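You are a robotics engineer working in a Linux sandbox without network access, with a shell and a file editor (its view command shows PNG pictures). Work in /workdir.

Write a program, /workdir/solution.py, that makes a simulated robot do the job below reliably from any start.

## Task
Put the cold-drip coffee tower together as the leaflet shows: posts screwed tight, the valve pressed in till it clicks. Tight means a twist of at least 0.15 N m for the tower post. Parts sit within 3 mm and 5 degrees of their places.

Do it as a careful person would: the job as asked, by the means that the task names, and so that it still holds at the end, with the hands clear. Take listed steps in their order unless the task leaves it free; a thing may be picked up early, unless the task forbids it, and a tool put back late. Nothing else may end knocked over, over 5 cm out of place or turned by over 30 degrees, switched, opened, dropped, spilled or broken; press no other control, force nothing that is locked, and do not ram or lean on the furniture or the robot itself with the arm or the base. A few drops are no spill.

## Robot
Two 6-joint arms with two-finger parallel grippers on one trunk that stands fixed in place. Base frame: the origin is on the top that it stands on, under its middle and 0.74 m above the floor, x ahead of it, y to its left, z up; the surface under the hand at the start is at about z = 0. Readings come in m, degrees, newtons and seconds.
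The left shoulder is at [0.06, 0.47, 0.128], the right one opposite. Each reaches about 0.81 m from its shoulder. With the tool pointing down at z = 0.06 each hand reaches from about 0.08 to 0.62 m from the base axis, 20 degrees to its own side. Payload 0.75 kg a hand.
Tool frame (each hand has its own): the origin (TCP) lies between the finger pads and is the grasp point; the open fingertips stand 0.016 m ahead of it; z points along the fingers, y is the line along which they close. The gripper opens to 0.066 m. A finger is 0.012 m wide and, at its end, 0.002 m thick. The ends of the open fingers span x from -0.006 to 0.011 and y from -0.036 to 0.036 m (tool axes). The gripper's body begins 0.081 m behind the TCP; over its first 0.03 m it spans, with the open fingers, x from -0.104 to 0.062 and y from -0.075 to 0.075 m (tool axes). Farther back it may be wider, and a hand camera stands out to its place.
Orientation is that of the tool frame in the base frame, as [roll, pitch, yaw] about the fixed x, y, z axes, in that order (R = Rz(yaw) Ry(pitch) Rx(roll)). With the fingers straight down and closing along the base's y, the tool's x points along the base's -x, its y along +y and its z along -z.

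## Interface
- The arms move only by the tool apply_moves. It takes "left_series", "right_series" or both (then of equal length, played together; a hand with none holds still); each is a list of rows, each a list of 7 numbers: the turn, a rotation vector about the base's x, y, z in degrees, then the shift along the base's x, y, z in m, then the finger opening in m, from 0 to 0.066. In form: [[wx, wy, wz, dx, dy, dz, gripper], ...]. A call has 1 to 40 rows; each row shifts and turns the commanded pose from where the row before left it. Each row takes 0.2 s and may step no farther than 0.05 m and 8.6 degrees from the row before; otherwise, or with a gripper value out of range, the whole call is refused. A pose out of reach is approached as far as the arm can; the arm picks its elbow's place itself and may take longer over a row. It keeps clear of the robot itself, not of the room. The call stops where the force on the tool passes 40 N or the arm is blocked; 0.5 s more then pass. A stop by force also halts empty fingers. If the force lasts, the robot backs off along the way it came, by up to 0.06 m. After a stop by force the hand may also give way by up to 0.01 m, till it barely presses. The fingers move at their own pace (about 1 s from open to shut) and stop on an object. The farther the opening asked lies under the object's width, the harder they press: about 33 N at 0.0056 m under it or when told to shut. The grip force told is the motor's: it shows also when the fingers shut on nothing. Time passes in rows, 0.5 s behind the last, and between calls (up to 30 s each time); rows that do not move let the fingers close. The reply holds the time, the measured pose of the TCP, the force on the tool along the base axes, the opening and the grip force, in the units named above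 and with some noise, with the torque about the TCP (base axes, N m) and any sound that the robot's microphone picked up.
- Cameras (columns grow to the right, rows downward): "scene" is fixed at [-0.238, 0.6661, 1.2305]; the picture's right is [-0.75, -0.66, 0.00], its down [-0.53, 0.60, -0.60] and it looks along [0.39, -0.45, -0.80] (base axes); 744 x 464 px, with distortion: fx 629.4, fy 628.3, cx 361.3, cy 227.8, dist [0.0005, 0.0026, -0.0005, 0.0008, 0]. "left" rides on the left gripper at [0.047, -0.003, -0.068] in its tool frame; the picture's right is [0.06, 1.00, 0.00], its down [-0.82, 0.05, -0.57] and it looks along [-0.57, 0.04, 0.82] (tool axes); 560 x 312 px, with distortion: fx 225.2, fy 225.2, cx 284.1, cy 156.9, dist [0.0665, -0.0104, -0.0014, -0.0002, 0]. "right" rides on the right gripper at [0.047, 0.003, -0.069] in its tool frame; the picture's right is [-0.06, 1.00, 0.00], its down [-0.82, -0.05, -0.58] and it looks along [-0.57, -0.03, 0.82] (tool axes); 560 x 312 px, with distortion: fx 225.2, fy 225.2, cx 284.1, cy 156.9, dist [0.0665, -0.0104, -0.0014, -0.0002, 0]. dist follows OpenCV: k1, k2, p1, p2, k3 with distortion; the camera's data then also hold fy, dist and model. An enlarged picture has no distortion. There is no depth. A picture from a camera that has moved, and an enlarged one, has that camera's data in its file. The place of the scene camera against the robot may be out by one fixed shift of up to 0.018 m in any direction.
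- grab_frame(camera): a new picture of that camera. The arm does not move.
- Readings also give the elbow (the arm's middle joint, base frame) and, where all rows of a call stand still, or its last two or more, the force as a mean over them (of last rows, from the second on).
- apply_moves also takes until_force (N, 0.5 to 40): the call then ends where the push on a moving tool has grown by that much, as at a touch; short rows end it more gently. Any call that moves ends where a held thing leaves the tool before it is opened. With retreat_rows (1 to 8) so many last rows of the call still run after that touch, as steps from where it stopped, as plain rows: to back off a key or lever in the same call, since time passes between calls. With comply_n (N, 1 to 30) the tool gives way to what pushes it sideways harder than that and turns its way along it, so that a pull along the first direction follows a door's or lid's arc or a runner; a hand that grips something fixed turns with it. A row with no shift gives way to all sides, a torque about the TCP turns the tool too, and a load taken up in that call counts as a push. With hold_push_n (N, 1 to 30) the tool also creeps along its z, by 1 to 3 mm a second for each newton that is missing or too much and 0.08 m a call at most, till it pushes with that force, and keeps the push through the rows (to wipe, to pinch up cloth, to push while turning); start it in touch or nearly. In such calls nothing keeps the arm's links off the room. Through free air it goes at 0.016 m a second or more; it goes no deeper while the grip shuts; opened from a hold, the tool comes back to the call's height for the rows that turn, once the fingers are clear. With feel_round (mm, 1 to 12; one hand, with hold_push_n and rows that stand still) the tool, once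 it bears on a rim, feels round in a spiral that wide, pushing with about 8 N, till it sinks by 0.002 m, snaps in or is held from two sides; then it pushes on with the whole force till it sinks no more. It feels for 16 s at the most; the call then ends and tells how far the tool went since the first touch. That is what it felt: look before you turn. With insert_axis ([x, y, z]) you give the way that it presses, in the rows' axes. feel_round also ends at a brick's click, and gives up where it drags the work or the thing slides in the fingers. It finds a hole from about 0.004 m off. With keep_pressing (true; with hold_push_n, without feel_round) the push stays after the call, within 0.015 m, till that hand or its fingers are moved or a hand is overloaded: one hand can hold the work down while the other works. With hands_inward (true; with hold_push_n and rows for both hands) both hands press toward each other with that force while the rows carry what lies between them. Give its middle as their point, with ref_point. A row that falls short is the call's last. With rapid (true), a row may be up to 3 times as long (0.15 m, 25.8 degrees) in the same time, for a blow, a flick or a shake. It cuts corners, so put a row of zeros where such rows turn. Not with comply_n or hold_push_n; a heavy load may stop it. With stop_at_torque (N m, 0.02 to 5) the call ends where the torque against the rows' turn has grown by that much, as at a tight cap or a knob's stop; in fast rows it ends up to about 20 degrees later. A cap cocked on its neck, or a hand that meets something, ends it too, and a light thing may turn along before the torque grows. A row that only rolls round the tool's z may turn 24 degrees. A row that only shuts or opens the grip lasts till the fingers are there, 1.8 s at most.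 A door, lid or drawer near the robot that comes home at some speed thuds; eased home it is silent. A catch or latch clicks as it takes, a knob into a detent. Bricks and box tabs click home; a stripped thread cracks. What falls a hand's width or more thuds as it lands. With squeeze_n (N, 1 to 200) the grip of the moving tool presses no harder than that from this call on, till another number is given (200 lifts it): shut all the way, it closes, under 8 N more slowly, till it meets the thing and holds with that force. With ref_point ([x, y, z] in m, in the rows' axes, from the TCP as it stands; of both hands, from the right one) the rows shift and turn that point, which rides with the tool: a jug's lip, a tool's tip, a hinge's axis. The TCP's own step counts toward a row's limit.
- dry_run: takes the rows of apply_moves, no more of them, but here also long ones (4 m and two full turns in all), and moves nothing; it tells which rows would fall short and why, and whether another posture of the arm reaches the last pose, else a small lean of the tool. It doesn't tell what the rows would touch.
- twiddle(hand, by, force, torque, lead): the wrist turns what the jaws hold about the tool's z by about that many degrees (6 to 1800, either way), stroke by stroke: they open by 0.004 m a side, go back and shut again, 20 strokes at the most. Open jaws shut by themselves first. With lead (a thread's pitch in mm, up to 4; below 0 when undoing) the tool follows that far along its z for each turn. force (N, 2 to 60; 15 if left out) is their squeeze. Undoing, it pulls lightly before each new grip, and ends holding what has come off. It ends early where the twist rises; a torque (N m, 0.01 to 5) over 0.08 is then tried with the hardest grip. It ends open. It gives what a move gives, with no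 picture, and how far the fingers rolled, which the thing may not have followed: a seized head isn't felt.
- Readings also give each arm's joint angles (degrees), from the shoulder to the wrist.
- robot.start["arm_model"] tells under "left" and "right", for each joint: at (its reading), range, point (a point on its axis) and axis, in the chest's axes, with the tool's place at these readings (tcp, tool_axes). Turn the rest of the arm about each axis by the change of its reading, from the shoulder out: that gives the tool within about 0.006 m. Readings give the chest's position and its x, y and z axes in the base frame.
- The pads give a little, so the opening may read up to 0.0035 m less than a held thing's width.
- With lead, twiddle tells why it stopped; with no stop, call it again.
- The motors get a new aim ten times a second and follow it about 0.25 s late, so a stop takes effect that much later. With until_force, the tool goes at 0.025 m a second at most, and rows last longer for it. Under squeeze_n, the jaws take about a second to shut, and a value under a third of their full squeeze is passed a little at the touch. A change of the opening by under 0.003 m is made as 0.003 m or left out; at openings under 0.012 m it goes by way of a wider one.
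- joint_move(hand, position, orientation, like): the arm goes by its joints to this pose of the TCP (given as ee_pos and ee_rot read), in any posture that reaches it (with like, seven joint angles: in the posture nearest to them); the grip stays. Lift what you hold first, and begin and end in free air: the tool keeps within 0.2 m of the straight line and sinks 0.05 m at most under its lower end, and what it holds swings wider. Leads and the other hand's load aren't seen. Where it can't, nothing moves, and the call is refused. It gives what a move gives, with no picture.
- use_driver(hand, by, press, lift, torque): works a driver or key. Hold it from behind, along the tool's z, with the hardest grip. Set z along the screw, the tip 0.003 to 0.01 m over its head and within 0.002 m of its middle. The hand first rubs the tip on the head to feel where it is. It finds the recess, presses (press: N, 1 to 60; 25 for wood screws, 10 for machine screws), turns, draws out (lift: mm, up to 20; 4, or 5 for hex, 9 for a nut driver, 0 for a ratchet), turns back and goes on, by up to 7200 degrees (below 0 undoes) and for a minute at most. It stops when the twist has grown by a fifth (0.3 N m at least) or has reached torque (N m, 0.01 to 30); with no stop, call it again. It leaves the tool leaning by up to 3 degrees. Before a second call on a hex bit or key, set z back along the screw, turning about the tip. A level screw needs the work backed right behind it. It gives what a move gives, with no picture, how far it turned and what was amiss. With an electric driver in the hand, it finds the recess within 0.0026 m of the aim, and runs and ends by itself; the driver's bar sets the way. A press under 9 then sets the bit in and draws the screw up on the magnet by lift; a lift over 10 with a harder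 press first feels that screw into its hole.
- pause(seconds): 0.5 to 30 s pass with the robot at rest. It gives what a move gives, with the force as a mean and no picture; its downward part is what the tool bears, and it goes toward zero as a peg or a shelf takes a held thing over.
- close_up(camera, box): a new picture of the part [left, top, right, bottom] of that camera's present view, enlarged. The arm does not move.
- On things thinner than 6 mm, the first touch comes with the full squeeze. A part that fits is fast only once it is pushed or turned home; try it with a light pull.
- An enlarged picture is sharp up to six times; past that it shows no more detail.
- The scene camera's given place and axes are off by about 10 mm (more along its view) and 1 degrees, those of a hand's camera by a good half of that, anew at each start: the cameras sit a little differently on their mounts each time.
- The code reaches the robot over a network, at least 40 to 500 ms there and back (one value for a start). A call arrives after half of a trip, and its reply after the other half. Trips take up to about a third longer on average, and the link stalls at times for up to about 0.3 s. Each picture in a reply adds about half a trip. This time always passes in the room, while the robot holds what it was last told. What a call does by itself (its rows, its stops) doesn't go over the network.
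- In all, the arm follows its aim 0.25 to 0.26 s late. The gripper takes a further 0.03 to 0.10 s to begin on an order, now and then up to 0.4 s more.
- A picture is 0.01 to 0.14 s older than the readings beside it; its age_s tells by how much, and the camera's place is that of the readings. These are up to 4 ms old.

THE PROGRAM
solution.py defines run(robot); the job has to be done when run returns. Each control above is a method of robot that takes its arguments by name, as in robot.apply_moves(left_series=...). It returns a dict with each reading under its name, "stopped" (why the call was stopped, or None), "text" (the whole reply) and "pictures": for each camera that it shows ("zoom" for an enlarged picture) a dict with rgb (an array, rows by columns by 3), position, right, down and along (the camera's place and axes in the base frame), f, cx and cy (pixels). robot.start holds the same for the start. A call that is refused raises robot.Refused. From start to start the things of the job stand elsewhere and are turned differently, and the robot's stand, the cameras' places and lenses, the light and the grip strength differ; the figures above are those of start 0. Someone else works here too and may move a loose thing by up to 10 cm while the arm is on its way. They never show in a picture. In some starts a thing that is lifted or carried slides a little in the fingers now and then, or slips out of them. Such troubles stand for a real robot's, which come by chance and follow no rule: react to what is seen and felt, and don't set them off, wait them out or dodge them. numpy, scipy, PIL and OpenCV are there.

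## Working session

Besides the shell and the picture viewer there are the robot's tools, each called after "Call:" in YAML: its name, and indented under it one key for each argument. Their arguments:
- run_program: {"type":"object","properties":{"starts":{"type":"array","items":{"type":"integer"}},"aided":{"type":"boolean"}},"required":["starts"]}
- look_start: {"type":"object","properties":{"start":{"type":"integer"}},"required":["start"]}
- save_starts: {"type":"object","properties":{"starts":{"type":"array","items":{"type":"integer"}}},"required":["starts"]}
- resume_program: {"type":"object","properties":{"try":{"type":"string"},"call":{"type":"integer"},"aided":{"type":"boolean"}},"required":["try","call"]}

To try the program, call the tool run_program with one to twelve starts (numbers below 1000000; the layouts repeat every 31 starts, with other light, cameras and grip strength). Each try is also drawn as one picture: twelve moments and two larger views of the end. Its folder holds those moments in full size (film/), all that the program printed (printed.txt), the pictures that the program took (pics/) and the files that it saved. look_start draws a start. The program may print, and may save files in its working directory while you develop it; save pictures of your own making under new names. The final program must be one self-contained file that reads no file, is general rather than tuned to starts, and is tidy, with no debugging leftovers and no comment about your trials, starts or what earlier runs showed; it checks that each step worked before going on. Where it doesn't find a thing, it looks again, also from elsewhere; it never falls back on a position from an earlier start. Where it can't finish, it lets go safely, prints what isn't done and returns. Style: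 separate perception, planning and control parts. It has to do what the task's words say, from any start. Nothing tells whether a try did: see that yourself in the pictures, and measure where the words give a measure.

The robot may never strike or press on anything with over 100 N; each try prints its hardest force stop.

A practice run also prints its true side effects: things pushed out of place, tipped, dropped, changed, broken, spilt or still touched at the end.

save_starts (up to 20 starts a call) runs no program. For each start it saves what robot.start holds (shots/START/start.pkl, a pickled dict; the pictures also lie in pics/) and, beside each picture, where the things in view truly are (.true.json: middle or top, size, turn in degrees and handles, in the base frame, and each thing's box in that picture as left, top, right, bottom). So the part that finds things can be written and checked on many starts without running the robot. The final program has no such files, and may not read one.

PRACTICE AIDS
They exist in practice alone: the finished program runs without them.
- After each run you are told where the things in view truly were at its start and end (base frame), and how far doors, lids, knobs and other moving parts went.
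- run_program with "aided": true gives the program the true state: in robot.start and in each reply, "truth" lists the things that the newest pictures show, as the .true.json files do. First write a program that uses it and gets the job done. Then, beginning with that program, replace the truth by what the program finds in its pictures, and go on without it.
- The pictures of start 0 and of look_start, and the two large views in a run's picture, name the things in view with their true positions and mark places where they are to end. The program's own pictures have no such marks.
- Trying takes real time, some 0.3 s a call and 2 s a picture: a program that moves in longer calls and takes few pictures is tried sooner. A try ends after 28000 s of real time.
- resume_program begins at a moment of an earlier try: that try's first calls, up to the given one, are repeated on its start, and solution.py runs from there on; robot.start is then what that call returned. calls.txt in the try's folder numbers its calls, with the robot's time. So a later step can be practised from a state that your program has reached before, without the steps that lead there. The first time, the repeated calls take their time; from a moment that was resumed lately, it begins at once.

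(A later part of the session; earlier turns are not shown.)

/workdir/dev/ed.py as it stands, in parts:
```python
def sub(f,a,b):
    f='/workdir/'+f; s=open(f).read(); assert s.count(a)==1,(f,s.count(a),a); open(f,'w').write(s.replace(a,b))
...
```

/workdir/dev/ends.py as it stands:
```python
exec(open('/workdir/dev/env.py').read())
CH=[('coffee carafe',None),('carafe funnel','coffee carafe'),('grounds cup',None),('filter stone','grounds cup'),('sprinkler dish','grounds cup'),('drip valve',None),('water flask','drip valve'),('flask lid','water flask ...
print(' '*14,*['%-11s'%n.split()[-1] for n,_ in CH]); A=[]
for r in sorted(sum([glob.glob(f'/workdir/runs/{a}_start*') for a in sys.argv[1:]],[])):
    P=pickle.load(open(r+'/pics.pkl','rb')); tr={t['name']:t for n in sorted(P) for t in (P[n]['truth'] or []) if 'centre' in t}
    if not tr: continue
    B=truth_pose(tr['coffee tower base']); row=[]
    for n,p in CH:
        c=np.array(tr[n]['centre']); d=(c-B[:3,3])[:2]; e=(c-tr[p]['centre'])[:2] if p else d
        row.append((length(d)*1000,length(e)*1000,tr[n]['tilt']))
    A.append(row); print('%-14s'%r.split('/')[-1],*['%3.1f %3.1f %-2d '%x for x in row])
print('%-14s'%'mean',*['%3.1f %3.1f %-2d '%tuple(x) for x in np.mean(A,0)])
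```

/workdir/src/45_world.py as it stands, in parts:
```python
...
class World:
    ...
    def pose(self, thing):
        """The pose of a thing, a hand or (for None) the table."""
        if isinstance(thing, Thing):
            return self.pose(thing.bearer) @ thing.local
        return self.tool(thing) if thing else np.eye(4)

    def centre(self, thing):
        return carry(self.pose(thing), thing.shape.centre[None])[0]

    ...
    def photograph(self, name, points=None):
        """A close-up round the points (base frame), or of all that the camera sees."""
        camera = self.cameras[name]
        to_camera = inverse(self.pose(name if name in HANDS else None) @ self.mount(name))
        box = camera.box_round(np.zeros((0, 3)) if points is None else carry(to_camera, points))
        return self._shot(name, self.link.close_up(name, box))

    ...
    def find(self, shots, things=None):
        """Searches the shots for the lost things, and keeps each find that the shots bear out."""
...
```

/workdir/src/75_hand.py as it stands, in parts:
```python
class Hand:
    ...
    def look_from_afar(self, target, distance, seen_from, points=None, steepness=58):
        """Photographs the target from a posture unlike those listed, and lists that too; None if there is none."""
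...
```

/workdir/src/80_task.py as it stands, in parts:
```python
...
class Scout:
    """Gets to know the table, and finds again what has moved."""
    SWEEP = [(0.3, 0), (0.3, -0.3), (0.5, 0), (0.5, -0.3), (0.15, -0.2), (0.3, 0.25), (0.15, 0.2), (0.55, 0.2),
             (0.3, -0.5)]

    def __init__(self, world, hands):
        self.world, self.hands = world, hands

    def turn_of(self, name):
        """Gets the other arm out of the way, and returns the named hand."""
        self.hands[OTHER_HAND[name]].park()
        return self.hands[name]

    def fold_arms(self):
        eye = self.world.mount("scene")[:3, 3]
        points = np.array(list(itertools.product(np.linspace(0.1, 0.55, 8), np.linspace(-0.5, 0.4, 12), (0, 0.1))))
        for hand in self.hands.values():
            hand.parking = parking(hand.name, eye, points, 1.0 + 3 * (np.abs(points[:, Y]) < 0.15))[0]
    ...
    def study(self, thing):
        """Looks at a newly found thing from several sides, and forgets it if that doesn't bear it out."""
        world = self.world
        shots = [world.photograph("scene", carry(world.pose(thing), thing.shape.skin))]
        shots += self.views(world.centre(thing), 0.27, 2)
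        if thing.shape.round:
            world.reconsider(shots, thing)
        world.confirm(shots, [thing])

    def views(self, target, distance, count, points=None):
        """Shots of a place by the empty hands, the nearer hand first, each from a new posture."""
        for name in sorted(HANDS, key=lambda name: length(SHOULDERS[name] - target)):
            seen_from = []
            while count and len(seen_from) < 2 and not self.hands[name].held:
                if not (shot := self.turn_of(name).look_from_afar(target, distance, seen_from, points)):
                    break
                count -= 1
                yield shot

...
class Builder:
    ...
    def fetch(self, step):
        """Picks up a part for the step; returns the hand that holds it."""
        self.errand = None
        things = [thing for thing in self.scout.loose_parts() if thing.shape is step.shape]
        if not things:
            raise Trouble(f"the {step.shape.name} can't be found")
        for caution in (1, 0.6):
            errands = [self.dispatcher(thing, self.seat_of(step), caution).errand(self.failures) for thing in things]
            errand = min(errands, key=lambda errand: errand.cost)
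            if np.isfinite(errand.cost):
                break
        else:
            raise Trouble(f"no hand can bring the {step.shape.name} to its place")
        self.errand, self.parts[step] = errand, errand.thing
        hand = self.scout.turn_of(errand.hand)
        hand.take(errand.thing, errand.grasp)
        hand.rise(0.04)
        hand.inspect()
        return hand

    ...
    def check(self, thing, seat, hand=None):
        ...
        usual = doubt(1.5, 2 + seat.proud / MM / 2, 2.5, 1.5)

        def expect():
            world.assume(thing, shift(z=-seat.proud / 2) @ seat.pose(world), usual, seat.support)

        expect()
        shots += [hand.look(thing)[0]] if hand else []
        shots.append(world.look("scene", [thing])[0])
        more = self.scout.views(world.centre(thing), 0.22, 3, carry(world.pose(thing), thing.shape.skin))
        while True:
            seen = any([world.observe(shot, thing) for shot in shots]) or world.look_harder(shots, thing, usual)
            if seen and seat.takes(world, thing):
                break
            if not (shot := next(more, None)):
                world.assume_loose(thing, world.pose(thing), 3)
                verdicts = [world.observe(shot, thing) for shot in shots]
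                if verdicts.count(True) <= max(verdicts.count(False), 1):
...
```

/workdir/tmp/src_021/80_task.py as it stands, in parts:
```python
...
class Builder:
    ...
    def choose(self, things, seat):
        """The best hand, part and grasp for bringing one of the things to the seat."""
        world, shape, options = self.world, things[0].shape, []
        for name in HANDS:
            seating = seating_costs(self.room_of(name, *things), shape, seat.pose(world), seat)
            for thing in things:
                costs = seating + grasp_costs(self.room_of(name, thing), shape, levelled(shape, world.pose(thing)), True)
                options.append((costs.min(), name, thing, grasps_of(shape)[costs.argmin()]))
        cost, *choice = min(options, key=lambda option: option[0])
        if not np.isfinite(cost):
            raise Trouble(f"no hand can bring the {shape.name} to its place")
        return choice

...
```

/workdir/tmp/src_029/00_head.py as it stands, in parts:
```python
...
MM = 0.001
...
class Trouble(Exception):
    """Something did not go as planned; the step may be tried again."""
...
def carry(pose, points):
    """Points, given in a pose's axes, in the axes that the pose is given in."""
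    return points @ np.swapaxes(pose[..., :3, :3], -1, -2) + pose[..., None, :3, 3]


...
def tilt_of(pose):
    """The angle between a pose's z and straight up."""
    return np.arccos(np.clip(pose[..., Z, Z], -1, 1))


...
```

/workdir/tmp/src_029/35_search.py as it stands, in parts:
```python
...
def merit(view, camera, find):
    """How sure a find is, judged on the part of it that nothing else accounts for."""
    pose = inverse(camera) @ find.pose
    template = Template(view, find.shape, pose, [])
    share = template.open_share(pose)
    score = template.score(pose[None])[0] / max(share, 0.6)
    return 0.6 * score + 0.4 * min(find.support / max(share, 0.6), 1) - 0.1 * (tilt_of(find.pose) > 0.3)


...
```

```bash
cd /workdir && cat > /tmp/e.py <<'EOF'
exec(open('dev/ed.py').read())
sub('src/35_search.py','''    return 0.6 * score + 0.4 * min(find.support / max(share, 0.6), 1) - 0.1 * (tilt_of(find.pose) > 0.3)
''','''    sunk = -carry(find.pose, find.shape.skin)[:, Z].min()
    oddness = 0.1 * (tilt_of(find.pose) > 0.3) + max(sunk - 15 * MM, 0) / (50 * MM)
    return 0.6 * score + 0.4 * min(find.support / max(share, 0.6), 1) - oddness
''')
sub('src/35_search.py','''    """How sure a find is, judged on the part of it that nothing else accounts for."""''','''    """How sure a find is, judged on the part of it that nothing else accounts for, and on how it lies."""''')
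sub('src/80_task.py','''             (0.3, -0.5)]

    def __init__(self, world, hands):
        self.world, self.hands = world, hands
''','''             (0.3, -0.5)]
    OUTLOOKS = [(0.27, 58), (0.24, 35), (0.2, 48)]      # distances and steepnesses

    def __init__(self, world, hands):
        self.world, self.hands = world, hands
        self.studied = []
''')
sub('src/80_task.py','''        """Looks at a newly found thing from several sides, and forgets it if that doesn't bear it out."""
        world = self.world
        shots = [world.photograph("scene", carry(world.pose(thing), thing.shape.skin))]
        shots += self.views(world.centre(thing), 0.27, 2)
''','''        """Looks at a thing from several sides, others each time, and forgets it if that doesn't bear it out."""
        world = self.world
        distance, steepness = self.OUTLOOKS[self.studied.count(thing) % len(self.OUTLOOKS)]
        self.studied.append(thing)
        shots = [world.photograph("scene", carry(world.pose(thing), thing.shape.skin))]
        shots += self.views(world.centre(thing), distance, 2, steepness=steepness)
''')
sub('src/80_task.py','''    def views(self, target, distance, count, points=None):''','''    def views(self, target, distance, count, **outlook):''')
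sub('src/80_task.py','''look_from_afar(target, distance, seen_from, points)):''','''look_from_afar(target, distance, seen_from, **outlook)):''')
sub('src/80_task.py','''0.22, 3, carry(world.pose(thing), thing.shape.skin))''','''0.22, 3, points=carry(world.pose(thing), thing.shape.skin))''')
sub('src/80_task.py','''        else:
            raise Trouble(f"no hand can bring the {step.shape.name} to its place")
''','''        else:
            for thing in things:
                self.scout.study(thing)
            raise Trouble(f"no hand can bring the {step.shape.name} to its place")
''')
EOF
python3 /tmp/e.py; cat src/52_views.py; python3 dev/ends.py 031; awk -F'[][ ]' '$2>=620 && $2<=660' runs/031_start75/log.txt | cut -c1-170
```

```text
EYE = shift(0.047, 0, -0.068) @ turn(Y, -21 * DEG)      # looks just past the fingertips


def bearing(hand, point):
    x, y = point[:2] - SHOULDERS[hand][:2]
    return np.arctan2(y, x)


def viewpoint(room, target, distance, steepness, blockers, seen_from):
    """A posture from which the hand's camera has a free view of the target, unlike the postures given."""
    choices = itertools.product((-50, -25, 0, 25, 50), (-23, -8, 7, 22), (-55, 0, 55), (1, 1.25))
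    aside, steeper, roll, farther = np.array(list(choices)).T
    eyes = (shift(*target) @ turn(Z, bearing(room.hand, target) + aside * DEG)
            @ turn(Y, (90 + steepness + steeper) * DEG) @ turn(Z, roll * DEG) @ shift(z=-distance * farther))
    q = room.flaws.readings(eyes @ inverse(EYE))
    cost = strain(q) + 3 * (farther - 1) + (steeper / 30) ** 2 + 0.002 * (np.abs(aside) + np.abs(roll))
    for earlier in seen_from:
        cost += 3 * np.exp(-np.nan_to_num(length((q - earlier) * [2, 1, 1, 1, 1, 0.6]) / (45 * DEG)) ** 2)
    for k in np.flatnonzero(np.isfinite(cost)):
        around = target + 0.025 * np.array([[0, 0, 0], [1, 0, 0], [-1, 0, 0], [0, 1, 0], [0, -1, 0]]) - eyes[k, :3, 3]
        cost[k] += 4 * hidden(around, [(shape, shift(*-eyes[k, :3, 3]) @ pose) for shape, pose in blockers]).mean()
    for k in np.argsort(cost)[:np.isfinite(cost).sum()]:
        if np.min(room.clearance(q[k:k + 1], FULLY_OPEN)) >= Room.FAR:
            return q[k]
    return None


def parking(hand, eye, points, weights):
    """Folded postures, those first in which the arm hides least of the points from the eye."""
    outward = 1 if hand == "left" else -1
    postures = np.array([at_waist(q, outward * waist * DEG) for q in FOLDED[1:] for waist in range(-15, 121, 15)])
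    joints = np.stack([link_poses(hand, postures)[k][:, :3, 3] for k in (SHOULDER, ELBOW, WRIST_PITCH, -1)], axis=1)
    spine = np.linspace(joints[:, :-1], joints[:, 1:], 6, axis=1).reshape(len(postures), -1, 3) - eye
    missed_by = np.sum(spine ** 2, axis=2)[..., None] - (spine @ unit(points - eye).T) ** 2
    covered = (missed_by < 0.055 ** 2).any(axis=1) @ weights / weights.sum()
    return postures[np.argsort(covered + 0.005 * np.abs(postures[:, WAIST]))]
               carafe      funnel      cup         stone       dish        valve       flask       lid        
031_start65    251.6 251.6 0   332.7 98.6 0   341.8 341.8 0   200.5 300.8 0   419.9 152.4 0   219.6 219.6 0   409.7 212.6 0   178.9 460.7 0  
031_start71    0.5 0.5 0   0.5 0.0 0   0.5 0.5 0   1.3 1.4 0   0.6 1.0 0   0.5 0.5 0   1.0 1.4 0   1.0 0.0 0  
031_start72    1.2 1.2 0   1.2 0.0 0   0.4 0.4 0   1.8 1.4 0   0.4 0.0 0   0.6 0.6 0   1.1 1.0 0   0.6 1.0 0  
031_start73    1.5 1.5 0   0.7 1.0 0   0.7 0.7 0   1.7 1.4 0   0.7 0.0 0   0.9 0.9 0   0.9 0.0 0   0.7 1.0 0  
031_start74    1.4 1.4 0   1.4 0.0 0   1.4 1.4 0   0.8 1.0 0   0.8 1.0 0   1.4 1.4 0   0.8 1.0 0   0.2 1.0 0  
031_start75    0.9 0.9 0   0.3 1.0 0   1.7 1.7 0   1.7 0.0 0   1.7 0.0 0   0.7 0.7 0   0.7 0.0 0   1.1 1.4 0  
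031_start76    0.7 0.7 0   0.7 1.4 0   0.7 0.7 0   1.6 1.4 0   0.7 1.0 0   0.7 0.7 0   0.7 1.0 0   0.7 1.0 0  
031_start77    0.9 0.9 0   0.5 1.4 0   1.8 1.8 0   1.8 0.0 0   0.9 1.0 0   0.5 0.5 0   0.6 1.0 0   0.9 1.4 0  
031_start78    0.7 0.7 0   0.7 1.0 0   0.7 0.7 0   2.1 1.4 0   0.7 0.0 0   1.6 1.6 0   1.6 0.0 0   0.7 1.0 0  
031_start79    0.5 0.5 0   1.1 1.0 0   1.1 1.1 0   1.5 1.4 0   0.5 1.0 0   1.1 1.1 0   1.5 1.4 0   1.1 1.4 0  
mean           26.0 26.0 0   34.0 10.5 0   35.1 35.1 0   21.5 31.0 0   42.7 15.7 0   22.8 22.8 0   41.9 21.9 0   18.6 47.0 0  
[620 990s 1038]       grip 0 -> 20.5 33.3
[621 995s 1046] MOVED coffee tower base [443.  47.  73.] -> [441.  43.  73.] tilt 0 yaw -172.0
[621 995s 1046] MOVED coffee carafe [442.  61.  60.] -> [439.  57.  60.] tilt 0 yaw 129.0
[621 995s 1046] MOVED carafe funnel [441.  62.  99.] -> [439.  57.  99.] tilt 0 yaw -92.0
[621 995s 1046] MOVED dark tower shelf [444.  35. 130.] -> [442.  31. 130.] tilt 0 yaw -172.0
[621 995s 1046] MOVED tower post [513.  68. 186.] -> [510.  67. 186.] tilt 0 yaw 78.0
[621 995s 1046]       swing -110 twist 0.223 base [(0.441, 0.043, -172.0)] F [-7.6, 2.8, -0.3] off [ 0.3 -2.3 74. ]
[622 996s 1048]       swing -10 twist 0.345 base [(0.441, 0.044, -172.0)] F [-7.3, 3.4, -1.0] off [ 0.5 -2.3 74.3]
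[623 998s 1049] MOVED tower post [447.  -1. 189.] -> [447.  -5. 188.] tilt 0 yaw -112.0
[623 998s 1049]       grip 36.0 -> 35.6 0.2
[624 1003s 1052]       swing 120 twist 0.010 base [(0.441, 0.043, -172.0)] F [-5.0, 12.8, -4.5] off [-0.   0.8 73.5]
[625 1003s 1052]    shot left f316 0.1s post:Y 0.90/0.80/7, dark s:Y 0.91/0.30/16, post:Y 0.89/0.34/8, valve:Y 0.96/0.66/1 | err[-1.3 -1.5  0.8] tilt 0.7/0
[625 1003s 1052]    verify True  err[-0.1 -2.2 -0. ] tilt 0.1/0
[626 1005s 1053]       glide  [-0.6  0.9 -0.5] [ 0.1 -0.   0.4] F [-6.0, 11.7, -3.9] T [-0.1, -0.02, -0.13] z 218.0
[627 1006s 1053]       glide  [ 0.1 -0.5 -1.1] [ 0.1 -0.1 -0. ] F [-2.1, 2.4, 0.0] T [0.01, 0.06, 0.05] z 217.4
[628 1007s 1055]       grip 0 -> 20.400000000000002 33.0
[629 1012s 1063]       swing -110 twist 0.237 base [(0.44, 0.042, -171.0)] F [-10.6, 7.8, 0.5] off [ 0.4 -1.  72.1]
[630 1014s 1065]       swing -10 twist 0.426 base [(0.44, 0.042, -171.0)] F [-8.7, 4.4, -0.4] off [ 0.4 -0.9 72.4]
[631 1015s 1066]       grip 36.0 -> 35.5 0.0
[632 1020s 1069]       swing 120 twist -0.017 base [(0.44, 0.042, -171.0)] F [-6.9, 12.7, -4.9] off [ 0.4  1.3 73.6]
[633 1020s 1070]    shot left f316 0.1s post:Y 0.92/0.81/1, dark s:Y 0.88/0.30/7, post:Y 0.86/0.35/5, valve:Y 0.95/0.71/1 | err[-2.1 -1.8  0.5] tilt 0.7/0
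[633 1020s 1070]    verify True  err[ 0.5 -2.6 -0. ] tilt 0.1/0
[634 1022s 1071]       glide  [ 0.1  1.3 -0.2] [-0.  -0.1  0. ] F [-6.4, 12.2, -4.4] T [-0.1, -0.03, -0.07] z 218.0
[635 1023s 1072]       glide  [-0.1  0.9 -2.6] [0.4 0.3 0.3] F [-6.2, 11.6, -3.9] T [-0.09, -0.11, -0.06] z 215.6
[636 1024s 1072]       glide  [-0.1 -0.3  3.9] [-0.4 -0.1 -0.3] F [4.0, -8.6, -0.1] T [0.05, 0.02, 0.1] z 222.0
[637 1025s 1073]       glide  [-1.1  1.6 -5.7] [0.9 0.3 0.2] F [1.3, -2.4, 2.7] T [0.06, 0.1, 0.03] z 212.4
[638 1026s 1073]       glide  [-0.  -0.5 -9.1] [ 0.9  0.6 -0.4] F [3.1, -6.3, 2.7] T [0.1, 0.02, 0.09] z 209.1
[639 1027s 1075]       grip 0 -> 20.400000000000002 33.3
[640 1032s 1084] MOVED coffee tower base [441.  43.  73.] -> [439.  38.  73.] tilt 0 yaw -169.0
[640 1032s 1084] MOVED coffee carafe [439.  57.  60.] -> [436.  52.  60.] tilt 0 yaw 132.0
[640 1032s 1084] MOVED carafe funnel [439.  57.  99.] -> [436.  52.  99.] tilt 0 yaw -89.0
[640 1032s 1084] MOVED dark tower shelf [442.  31. 130.] -> [441.  26. 130.] tilt 0 yaw -169.0
[640 1032s 1084] MOVED tower post [510.  67. 186.] -> [507.  65. 186.] tilt 0 yaw 82.0
[640 1032s 1084] MOVED tower post [447.  -5. 188.] -> [448.  -9. 188.] tilt 0 yaw 16.0
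[640 1032s 1084]       swing -110 twist 0.386 base [(0.439, 0.038, -169.0)] F [-7.4, 4.1, -0.3] off [ 0.5 -3.3 64.4]
[641 1034s 1086]       swing -10 twist 0.460 base [(0.439, 0.038, -169.0)] F [-8.8, 4.0, 0.3] off [ 0.5 -3.3 64.5]
[642 1035s 1087]       grip 36.0 -> 35.7 0.0
[643 1041s 1090]       swing 120 twist -0.017 base [(0.439, 0.038, -169.0)] F [-5.4, 11.0, -3.7] off [-0.4  1.3 73.5]
[644 1041s 1091]    shot left f316 0.1s post:Y 0.91/0.80/4, dark s:Y 0.93/0.28/15, post:Y 0.89/0.35/9, valve:Y 0.96/0.76/23 | err[-1.4 -0.2  1.4] tilt 0.8/0
[644 1041s 1091]    verify True  err[ 0.1 -1.4 -0. ] tilt 0.0/0
[645 1043s 1092]       glide  [-0.6  2.   0.1] [ 0.1 -0.1 -0.2] F [-5.5, 10.6, -3.4] T [-0.08, -0.07, -0.09] z 218.1
[646 1044s 1093]       glide  [-1.1  1.7 -2.6] [ 0.5  0.3 -0. ] F [0.8, 0.9, 1.1] T [0.05, 0.02, 0.05] z 215.4
[647 1045s 1093]       glide  [ -1.1   1.8 -10.3] [1.5 0.8 0. ] F [-4.3, 7.7, -2.7] T [-0.07, 0.01, -0.05] z 207.8
[648 1046s 1094]       glide  [-1.3  2.1 -4.9] [ 1.1  0.7 -0.1] F [-5.5, 9.7, -3.0] T [-0.08, -0.06, -0.12] z 213.1
[649 1047s 1094]       glide  [-0.7  0.6 -8.1] [ 0.9  0.6 -0. ] F [1.9, -3.7, 2.5] T [0.06, 0.14, 0.07] z 209.9
[650 1049s 1096]       grip 0 -> 20.6 33.2
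[651 1054s 1105] MOVED coffee tower base [439.  38.  73.] -> [437.  32.  73.] tilt 0 yaw -165.0
[651 1054s 1105] MOVED coffee carafe [436.  52.  60.] -> [433.  45.  60.] tilt 0 yaw 136.0
[651 1054s 1105] MOVED carafe funnel [436.  52.  99.] -> [433.  45.  99.] tilt 0 yaw -85.0
[651 1054s 1105] MOVED dark tower shelf [441.  26. 130.] -> [440.  19. 130.] tilt 0 yaw -165.0
[651 1054s 1105] MOVED tower post [507.  65. 186.] -> [503.  63. 186.] tilt 0 yaw 85.0
[651 1054s 1105] MOVED tower post [448.  -9. 188.] -> [449. -15. 187.] tilt 0 yaw -114.0
[651 1054s 1105]       swing -110 twist 0.453 base [(0.437, 0.032, -165.0)] F [-9.8, 4.5, -0.2] off [ 1.6 -5.2 64. ]
[652 1056s 1108]       swing -10 twist 0.449 base [(0.437, 0.032, -165.0)] F [-4.2, 0.7, 2.1] off [ 1.8 -4.6 64.5]
[653 1057s 1110]       grip 36.0 -> 36.3 0.0
[654 1063s 1114]       swing 120 twist -0.001 base [(0.437, 0.032, -165.0)] F [-0.6, 4.3, -1.1] off [-0.4  0.2 70.3]
[655 1063s 1115]    shot left f306 0.2s post:Y 0.84/0.85/21, dark s:Y 0.94/0.25/33, post:Y 0.87/0.35/8, valve:Y 0.95/1.00/4, sprink:Y 1.00/0.31/2 | err[-1.6 -1.5  0.8] ti
[655 1063s 1115]    verify True  err[ 0.4 -2.  -0.1] tilt 0.1/0
[655 1063s 1115] PRINT post: the left arm can't go straight on
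[655 1063s 1115] STATE recover
[656 1071s 1121]       travel left [ 60. -52. 150.   0.  45.   0.] err [ 4.6 16.3 26.9]
[660 1071s 1124]    shot scene f929 0.8s base:Y 0.81/0.61/6, dark s:Y 0.87/0.84/6, pale s:Y 0.95/1.00/1, post:Y 0.92/1.00/25, post:Y 0.94/1.00/0, post:Y 0.82/0.91/11, fil
[660 1071s 1124]    verify True  err[-0.7 -2.7  0.1] tilt 0.0/0
[660 1071s 1124] STATE screw
```

```bash
cd /workdir && grep -E "screw|STATE|PRINT|CHECK|swing -|REPLY" runs/031_start75/log.txt | awk -F'[][ ]' '$2>=380 && $2<=800' | cut -c1-140 | grep -v "swing -10 " | head -90; grep "MOVED coffee tower base" runs/031_start75/log.txt | sed -n '1p;$p'
```

```text
[383 615s 667]       swing -110 twist 0.020 base [(0.447, 0.055, 180.0)] F [-9.8, 3.9, 0.5] off [ 0.4  0.2 74.2]
[384 617s 669]       swing -5 twist 0.216 base [(0.447, 0.055, 180.0)] F [-11.7, 4.7, 0.5] off [ 0.5  0.  74.3]
[391 631s 683]       swing -110 twist 0.074 base [(0.447, 0.055, 180.0)] F [-9.9, 3.8, -0.4] off [-0.1 -0.7 73.8]
[392 632s 685]       swing -5 twist 0.193 base [(0.447, 0.055, 180.0)] F [-10.9, 3.6, 0.2] off [-0.1 -0.8 73.9]
[400 647s 700]       swing -110 twist 0.072 base [(0.447, 0.055, 180.0)] F [-9.9, 3.8, 0.0] off [-0.1 -0.5 74.1]
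[401 649s 703]       swing -5 twist 0.185 base [(0.447, 0.055, 180.0)] F [-10.1, 4.2, -0.6] off [-0.  -0.6 74.2]
[408 663s 718]       swing -110 twist -0.044 base [(0.447, 0.055, 180.0)] F [-9.8, 4.1, 0.2] off [ 0.1 -0.2 71.8]
[409 664s 720]       swing -5 twist 0.176 base [(0.447, 0.055, 180.0)] F [-11.0, 4.3, 0.4] off [ 0.1 -0.3 71.9]
[416 679s 735]       swing -105 twist 0.054 base [(0.447, 0.055, 180.0)] F [-8.0, 0.9, 0.1] off [-0.1  0.1 73.2]
[424 691s 746]       swing -15 twist -0.021 base [(0.447, 0.055, 180.0)] F [5.9, -8.0, 2.2] off [-0.2 -0.3 74.6]
[425 692s 748]       swing -15 twist 0.078 base [(0.447, 0.056, 180.0)] F [4.4, -6.5, 1.2] off [ 0.2 -0.3 74.5]
[426 694s 750]       swing -15 twist 0.153 base [(0.447, 0.056, 180.0)] F [6.1, -7.8, -2.8] off [ 1.5 -0.9 74.5]
[427 696s 753]       swing -15 twist 0.127 base [(0.448, 0.056, 179.0)] F [-9.0, 7.0, 1.0] off [ 2.3 -2.1 74.4]
[428 698s 756]       swing -15 twist 0.163 base [(0.448, 0.056, 179.0)] F [-6.7, 3.8, -0.2] off [ 2.6 -4.  74.3]
[429 699s 758]       swing -0 twist 0.152 base [(0.448, 0.056, 179.0)] F [-13.0, 9.2, 0.6] off [ 2.8 -4.1 74.3]
[436 709s 767]       swing -15 twist 0.212 base [(0.448, 0.056, 179.0)] F [8.5, -8.9, 0.6] off [ 1.4 -0.5 73.1]
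[437 710s 769]       swing -15 twist 0.130 base [(0.448, 0.056, 179.0)] F [7.4, -7.9, 1.9] off [ 2.8 -1.2 73.3]
[438 712s 772]       swing -15 twist 0.151 base [(0.448, 0.056, 179.0)] F [8.4, -8.6, 0.8] off [ 4.3 -2.9 73.3]
[439 713s 773]       swing -0 twist 0.015 base [(0.448, 0.056, 179.0)] F [6.0, -6.1, 0.5] off [ 4.3 -2.8 73.3]
[446 722s 781]       swing -15 twist 0.126 base [(0.448, 0.056, 179.0)] F [7.4, -10.7, 1.9] off [ 1.  -0.2 73.4]
[447 723s 784]       swing -15 twist 0.057 base [(0.448, 0.056, 179.0)] F [7.9, -10.9, 1.5] off [ 2.5 -1.1 73.5]
[448 725s 786]       swing -15 twist 0.088 base [(0.448, 0.056, 179.0)] F [9.0, -8.2, -0.3] off [ 4.1 -2.4 73.5]
[449 726s 788]       swing -0 twist 0.027 base [(0.448, 0.056, 179.0)] F [7.3, -8.1, -2.4] off [ 4.  -2.3 73.5]
[455 735s 794]   CHECK post True [-0.5  0.8 -4.8] [0.6 0.2 0. ]
[455 735s 794] STATE step 5 post
[557 876s 935]       swing -30 twist -0.084 base [(0.448, 0.055, 180.0)] F [-5.0, 2.9, -1.1] off [-1.1  1.3 74.3]
[561 880s 939]   CHECK post True [-0.8  1.  -0. ] [0.7 0.1 0. ]
[561 880s 939] STATE screw
[561 880s 939]   screw left entry 30 pinch 74 lean 45 back 60 sweep 120
[579 910s 962]       swing -110 twist 0.178 base [(0.447, 0.055, -180.0)] F [-9.5, 5.2, 0.2] off [ 0.  -0.7 72.3]
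[587 926s 978]       swing -110 twist 0.192 base [(0.447, 0.055, -180.0)] F [-7.8, 5.4, 0.5] off [-0.   0.3 72.9]
[598 945s 997]       swing -110 twist 0.322 base [(0.444, 0.05, -177.0)] F [-8.7, 2.5, -0.3] off [-0.1 -3.3 74.3]
[605 961s 1013]       swing -110 twist 0.196 base [(0.443, 0.048, -175.0)] F [-8.4, 2.5, 0.1] off [-0.6 -2.6 74.9]
[613 978s 1030]       swing -110 twist 0.182 base [(0.443, 0.047, -175.0)] F [-10.4, 7.9, 0.2] off [-0.2 -0.5 72.8]
[621 995s 1046]       swing -110 twist 0.223 base [(0.441, 0.043, -172.0)] F [-7.6, 2.8, -0.3] off [ 0.3 -2.3 74. ]
[629 1012s 1063]       swing -110 twist 0.237 base [(0.44, 0.042, -171.0)] F [-10.6, 7.8, 0.5] off [ 0.4 -1.  72.1]
[640 1032s 1084]       swing -110 twist 0.386 base [(0.439, 0.038, -169.0)] F [-7.4, 4.1, -0.3] off [ 0.5 -3.3 64.4]
[651 1054s 1105]       swing -110 twist 0.453 base [(0.437, 0.032, -165.0)] F [-9.8, 4.5, -0.2] off [ 1.6 -5.2 64. ]
[655 1063s 1115] PRINT post: the left arm can't go straight on
[655 1063s 1115] STATE recover
[660 1071s 1124] STATE screw
[661 1074s 1126]   screw right entry 30 pinch 50 lean 35 back 60 sweep 120
[676 1100s 1149]       swing -110 twist -0.037 base [(0.437, 0.031, -165.0)] F [-6.6, -11.5, -5.1] off [ 1.1 -0.3 51.2]
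[683 1115s 1165]       swing -110 twist 0.170 base [(0.437, 0.031, -166.0)] F [-5.6, -10.4, -1.0] off [ 0.8 -0.8 50.7]
[694 1132s 1182]       swing -50 twist 0.291 base [(0.437, 0.031, -166.0)] F [6.4, 8.0, -2.0] off [-0.1 -0.1 46.7]
[695 1134s 1185]       swing -15 twist 0.076 base [(0.437, 0.031, -166.0)] F [-6.8, -9.6, -0.1] off [ 0.3  0.2 46.8]
[696 1136s 1188]       swing -15 twist 0.171 base [(0.437, 0.031, -166.0)] F [-5.2, -7.7, 0.3] off [ 0.9  0.4 46.8]
[697 1137s 1191]       swing -15 twist 0.150 base [(0.437, 0.031, -166.0)] F [-4.3, -9.5, -0.5] off [ 1.4  0.5 47. ]
[698 1139s 1193]       swing -15 twist 0.186 base [(0.437, 0.031, -166.0)] F [-6.3, -11.1, -0.8] off [ 1.4  0.3 47.2]
[706 1152s 1206]       swing -15 twist 0.218 base [(0.437, 0.031, -166.0)] F [9.2, 7.0, 3.1] off [ 0.1 -1.  51.3]
[707 1153s 1209]       swing -15 twist 0.102 base [(0.437, 0.031, -166.0)] F [8.1, 6.8, 2.3] off [-0.5 -1.5 51.5]
[708 1155s 1212]       swing -15 twist 0.008 base [(0.437, 0.031, -166.0)] F [3.9, 3.9, 0.3] off [-1.4 -2.3 51.7]
[709 1156s 1214]       swing -0 twist -0.012 base [(0.437, 0.031, -166.0)] F [7.8, 8.0, 1.3] off [-1.5 -2.3 51.7]
[715 1164s 1223]       swing -15 twist 0.200 base [(0.437, 0.031, -166.0)] F [9.3, 7.2, 2.3] off [ 0.3 -0.8 51.1]
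[716 1166s 1225]       swing -15 twist 0.129 base [(0.437, 0.031, -166.0)] F [9.6, 7.7, 2.6] off [-0.4 -1.1 51. ]
[717 1168s 1228]       swing -15 twist -0.021 base [(0.437, 0.031, -166.0)] F [5.5, 5.3, 2.1] off [-1.2 -1.2 51.2]
[718 1169s 1230]       swing -0 twist -0.011 base [(0.437, 0.031, -166.0)] F [5.7, 6.0, 0.3] off [-1.1 -1.2 51.2]
[720 1172s 1232]       swing -15 twist -0.005 base [(0.437, 0.031, -166.0)] F [7.3, 7.5, 1.8] off [ 0.6 -0.2 50.8]
[724 1176s 1236]   CHECK post True [-1.3  0.7 -4.5] [-0.1 -0.  -0. ]
[724 1176s 1236] STATE step 4 post
[754 1218s 1279]       swing -30 twist 0.044 base [(0.437, 0.031, -166.0)] F [-7.5, -11.6, -4.2] off [-0.7  0.  75.1]
[758 1222s 1283]   CHECK post True [-1.   0.4 -0.2] [-0.1 -0.  -0. ]
[758 1222s 1283] STATE screw
[759 1228s 1286]   screw left entry 20 pinch 26 lean 0 back 160 sweep 325
[784 1265s 1315]       swing -110 twist 0.045 base [(0.437, 0.031, -166.0)] F [0.7, -1.6, 0.1] off [-1.4  0.4 25.8]
[785 1267s 1318]       swing -110 twist 0.009 base [(0.437, 0.031, -166.0)] F [5.0, -5.1, 5.4] off [ 0.7  1.6 25.6]
[786 1269s 1321]       swing -105 twist -0.002 base [(0.436, 0.031, -166.0)] F [-2.2, 2.5, 0.6] off [ 0.6  0.  25.3]
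[796 1282s 1334]       swing -110 twist 0.042 base [(0.435, 0.032, -167.0)] F [8.0, -10.8, 8.4] off [ 1.1  2.1 23.4]
[797 1284s 1337]       swing -110 twist 0.054 base [(0.434, 0.033, -168.0)] F [-6.8, 8.0, -4.8] off [-2.4  2.6 23.4]
[798 1286s 1341]       swing -105 twist 0.030 base [(0.434, 0.031, -166.0)] F [-3.9, 4.2, -0.2] off [-3.6  1.8 22.8]
[366 583s 636] MOVED coffee tower base [443.  52.  73.] -> [446.  54.  73.] tilt 0 yaw -180.0
[797 1284s 1337] MOVED coffee tower base [437.  32.  73.] -> [434.  33.  73.] tilt 0 yaw -168.0
```

```bash
cd /workdir && cat src/70_control.py; grep -n "def best_stroke" -B22 -A45 src/54_grasps.py
```

```text
# ======================================================================================
# CONTROL
# ======================================================================================

class Interrupted(Trouble):
    """The robot ended a move early."""


class Lag:
    """How far each joint stays behind its command: droop under weight, plus friction either way.

    A small Kalman filter per joint corrects both terms from every move in free air.
    """
    DROOP = np.array([0, -2.9, -0.9, 0, -9.0, 0]) * DEG
    FRICTION = np.array([0.15, 0.3, 0.36, 0.06, 0.1, 0.03]) * DEG
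    LOADED_FRICTION = np.array([0, 1.45, 0, 0, 0, 0]) * DEG
    NOISE = 0.14 * DEG

    def __init__(self, hand):
        self.hand = hand
        self.correction = np.zeros((6, 2))
        self.spread = np.array([np.diag([0.4 * DEG, 0.3 * friction + 0.02 * DEG]) ** 2 for friction in self.FRICTION])

    def at(self, q, sides):
        levers = gravity_levers(link_poses(self.hand, q))
        friction = self.FRICTION + self.LOADED_FRICTION * np.abs(levers) + self.correction[:, 1]
        return self.DROOP * levers + self.correction[:, 0] + sides * np.maximum(friction, 0)

    def learn(self, q, sides, aim, travel):
        self.spread[:, 0, 0] += (0.07 * DEG) ** 2 + (0.1 * DEG) ** 2 * min(travel / (10 * DEG), 9)
        self.spread[:, 1, 1] += (0.03 * self.FRICTION) ** 2
        weights = np.stack([np.ones(6), sides], axis=1)
        pull = np.einsum("jab,jb->ja", self.spread, weights)
        gain = pull / (np.sum(pull * weights, axis=1) + self.NOISE ** 2)[:, None]
        self.correction += gain * np.clip(aim - q - self.at(q, sides), -DEG, DEG)[:, None]
        self.spread -= gain[:, :, None] * pull[:, None, :]


class Arm:
    """Moves one arm along paths of joint readings, and works its gripper."""
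    REVERSAL = 0.04 * DEG
    RANGE = JOINT_RANGE + [1.5 * DEG, -0.5 * DEG]

    def __init__(self, link, hand):
        self.link, self.hand = link, hand
        self.lag = Lag(hand)
        self.sides = np.zeros(6)
        self.grip = FULLY_OPEN
        self.aim = self.q

    @property
    def q(self):
        return self.link.joints(self.hand)

    @property
    def opening(self):
        return self.link.opening(self.hand)

    @property
    def push(self):
        """The force with which the tool presses down; the joints' friction adds up to 5 N."""
        return self.link.reading[self.hand + "_force"][Z]

    @property
    def twist(self):
        """The torque with which the wrist rolls forward."""
        return -self.link.tool(self.hand)[:3, Z] @ self.link.reading[self.hand + "_ft_torque"]

    def take_over(self):
        """Gives the arm one absolute command, so that its commanded pose is known from here on."""
        self.aim, self.sides = self.q, np.zeros(6)
        aim = np.clip(self.q + self.lag.at(self.q, 0), *self.RANGE.T)
        tool = tool_pose(self.hand, aim)
        angles = Rotation.from_matrix(tool[:3, :3]).as_euler("xyz", degrees=True)
        self.link.call("joint_move", hand=self.hand, position=tool[:3, 3].tolist(), orientation=angles.tolist(),
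                       like=list(self.link.reading[self.hand + "_joint angles"]))
        self.aim = aim

    def follow(self, legs, speed, free=True):
        """Moves along each leg's waypoints, easing at its end. A move that may touch something is not `free`."""
        q = start = self.q
        aims = []
        for leg in legs:
            for target in self._timed(np.vstack([q, leg]), speed):
                self.sides = np.clip(self.sides + (target - q) / self.REVERSAL, -1, 1)
                aims.append(target + self.lag.at(target, self.sides))
                q = target
        self.command(aims + aims[-1:])
        if free:
            self.lag.learn(self.q, self.sides, self.aim, np.abs(q - start)[:WRIST_ROLL].max())

    def strain_toward(self, q):
        """Moves the aim on by a small step, without easing off first."""
        self.command([q + self.lag.at(q, self.sides)] * 2)

    def roll(self, angle):
        """Turns the wrist alone, which may go faster than other turns."""
        count = int(abs(angle) / (20 * DEG)) + 1
        shares = np.minimum(np.arange(1, count + 2) / count, 1)
        self.command(self.aim + np.outer(shares * angle, np.eye(6)[WRIST_ROLL]), row_turn=21 * DEG)

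        """Works the fingers, with the joints' springs slack so that the arm leans on nothing."""
        self.grip, self.sides = float(np.clip(opening, 0, FULLY_OPEN)), np.zeros(6)
        self.command([self.q + self.lag.at(self.q, self.sides)] * 3)

    def command(self, aims, row_turn=8.5 * DEG):
        """Sends one row for each aim."""
        aims = np.clip(aims, *self.RANGE.T)
        tools = tool_pose(self.hand, np.vstack([self.aim, aims]))
        rows = []
        for before, after in zip(tools, tools[1:]):
            step = nudge_between(before, after) * (not np.array_equal(before, after))
            count = int(max(length(step[:3]) / 0.049, length(step[3:]) / row_turn)) + 1
            rows += [[*(step[3:] / DEG / count).tolist(), *(step[:3] / count).tolist(), self.grip]] * count
        self.aim = aims[-1]
        for first in range(0, len(rows), 40):
            reply = self.link.call("apply_moves", **{self.hand + "_series": rows[first:first + 40]})
            if reply["stopped"] or "out of reach" in reply["text"]:
                with contextlib.suppress(Trouble):
                    self.take_over()
                raise Interrupted(reply["stopped"] or "a pose was out of reach")

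    def _timed(self, path, speed):
        """The path cut into rows of 0.2 s, starting and ending gently."""
        fine = np.vstack([path[:1]] + [np.linspace(a, b, int(np.abs(b - a).max() / (4 * DEG)) + 2)[1:]
                                       for a, b in zip(path, path[1:])])
        tools = tool_pose(self.hand, fine)
        steps = np.array([nudge_between(a, b) for a, b in zip(tools, tools[1:])])
        travel = np.max([length(steps[:, :3]), 0.3 * length(steps[:, 3:]),
                         0.25 * np.abs(np.diff(fine, axis=0)).max(axis=1)], axis=0)
        reached = np.concatenate([[0], np.cumsum(travel + 1e-9)])
        count = int(reached[-1] / (0.2 * speed)) + 1
        count += min(count - 1, 3)
        pace = np.minimum(np.minimum(np.arange(count), np.arange(count)[::-1]) + 1, 4)
        marks = reached[-1] * np.cumsum(pace) / pace.sum()
        return np.stack([np.interp(marks, reached, joint) for joint in fine.T], axis=1)


class Link:
    """The connection to the robot; it keeps the newest readings."""

    def __init__(self, robot):
        self.robot, self.reading = robot, robot.start
        self.clicks = 0

    def call(self, control, **arguments):
        try:
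            reply = getattr(self.robot, control)(**arguments)
        except self.robot.Refused as refusal:
            raise Trouble(f"{control} was refused: {refusal}") from refusal
        if "clock" in reply:
            self.reading = reply
            self.clicks += bool(re.search("heard:.*(snap|click)", reply["text"]))
        return reply

    def close_up(self, camera, box):
        return self.call("close_up", camera=camera, box=box)["pictures"]["zoom"]

    def opening(self, hand):
        return self.reading[hand + "_gripper_width"]

    def tool(self, hand):
        rotation = Rotation.from_euler("xyz", self.reading[hand + "_ee_rot"], degrees=True)
        return frame(rotation.as_matrix(), self.reading[hand + "_ee_pos"])

    def joints(self, hand):
        """The joint angles, worked out from the tool's pose, which is read more finely."""
        mirror = np.array([-1, 1, 1, -1, 1, -1]) if hand == "left" else 1
        coarse = np.delete(self.reading[hand + "_joint angles"], 2) * DEG * mirror
        fine = joints_for(hand, self.tool(hand))
        return fine if np.all(np.abs(fine - coarse) < DEG) else coarse


166-
167-def placements(room, thing, grasp, pose, seat):
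168-    """The poses, best first, at which a held thing can be let go on the seat, spun any way that is alike."""
169-    goals = pose @ turn(Z, np.arange(0, 360 if thing.shape.round else 1, 7.5) * DEG)
170-    costs = setting_costs(room, goals, inverse(thing.local), grasp, seat).ravel()
171-    goals = np.concatenate([shift(z=drop) @ goals for drop in seat.drops])
172-    return goals[np.argsort(costs)[:np.isfinite(costs).sum()]]
173-
174-
175-@dataclass(frozen=True)
176-class Stroke:
177-    """A way to turn a standing post: come to it by `entry`, change to `grasp`, and swing about the post."""
178-    entry: Grasp
179-    grasp: Grasp
180-    back: float         # how far it can swing counterclockwise from the grasp's yaw
181-    sweep: float        # and then clockwise
182-    cost: float
183-
184-
185-TURNING_PINCHES = [PINCHES[POST][0], PINCHES[POST][1], Pinch(26, 22, 8, on_pad=0)]
186-
187-
188:def best_stroke(room, pose):
189-    """The stroke that gets most turning done. The pose of the post must not be spun."""
190-    yaw = bearing(room.hand, pose[:3, 3]) / DEG
191-    entries = [Grasp(TURNING_PINCHES[0], lean, yaw) for lean in range(0, 70, 10)]
192-    costs = way_costs(room, pose @ np.array([entry.tool for entry in entries]), entries[0].opening, True)
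193-    entry, spins = entries[costs.argmin()], np.arange(-165, 166, 5) * DEG
194-    strokes = [Stroke(entry, entry, 0, 0, np.inf)]
195-    for pinch, lean in itertools.product(TURNING_PINCHES, (0, 15, 25, 35, 45, 55)):
196-        grasp = Grasp(pinch, lean, yaw)
197-        if (lean > 0 and pinch is TURNING_PINCHES[-1]) or strokes[-1].sweep > 1.5 * np.pi:
198-            continue
199-        tools = pose @ turn(Z, spins) @ grasp.tool
200-        q = room.flaws.readings(tools)
201-        steady = np.append(np.abs(np.diff(q, axis=0)).max(axis=1) < 15 * DEG, True)
202-        runs, _ = ndimage.label(np.isfinite(room.cost(tools, grasp.opening) + strain(q, -2 * DEG)) & steady)
203-        free = spins[(runs == runs[len(spins) // 2]) & (runs > 0)]
204-        if len(free) > 6:
205-            cost = costs.min() + 2 * np.pi / np.ptp(free) + lean / 40 + pinch.cost / 10
206-            strokes.append(Stroke(entry, grasp, free.max(), np.ptp(free), cost))
207-    return min(strokes, key=lambda stroke: stroke.cost)
208-
209-
210-POKING_EDGE = np.array([8 * MM, 0, FINGERTIP])
211-
212-
213-def best_poke(room, point):
214-    """The cost and the tool pose for pressing down in a hollow round the point, with the shut fingers."""
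215-    choices = itertools.product(np.arange(0, 61, 5) * DEG, np.arange(-45, 46, 15) * DEG, np.array([-4, 0, 4, 8]) * MM)
216-    lean, aside, beyond = np.array(list(choices)).T
217-    tools = (shift(*point) @ turn(Z, bearing(room.hand, point) + aside) @ shift(beyond) @ turn(Y, np.pi - lean)
218-             @ shift(*-POKING_EDGE))
219-    costs = way_costs(room, shift(z=5 * MM) @ tools, 0, False) + 0.1 * np.abs(aside) + 100 * np.abs(beyond + 2 * MM)
220-    return costs.min(), tools[costs.argmin()]
```

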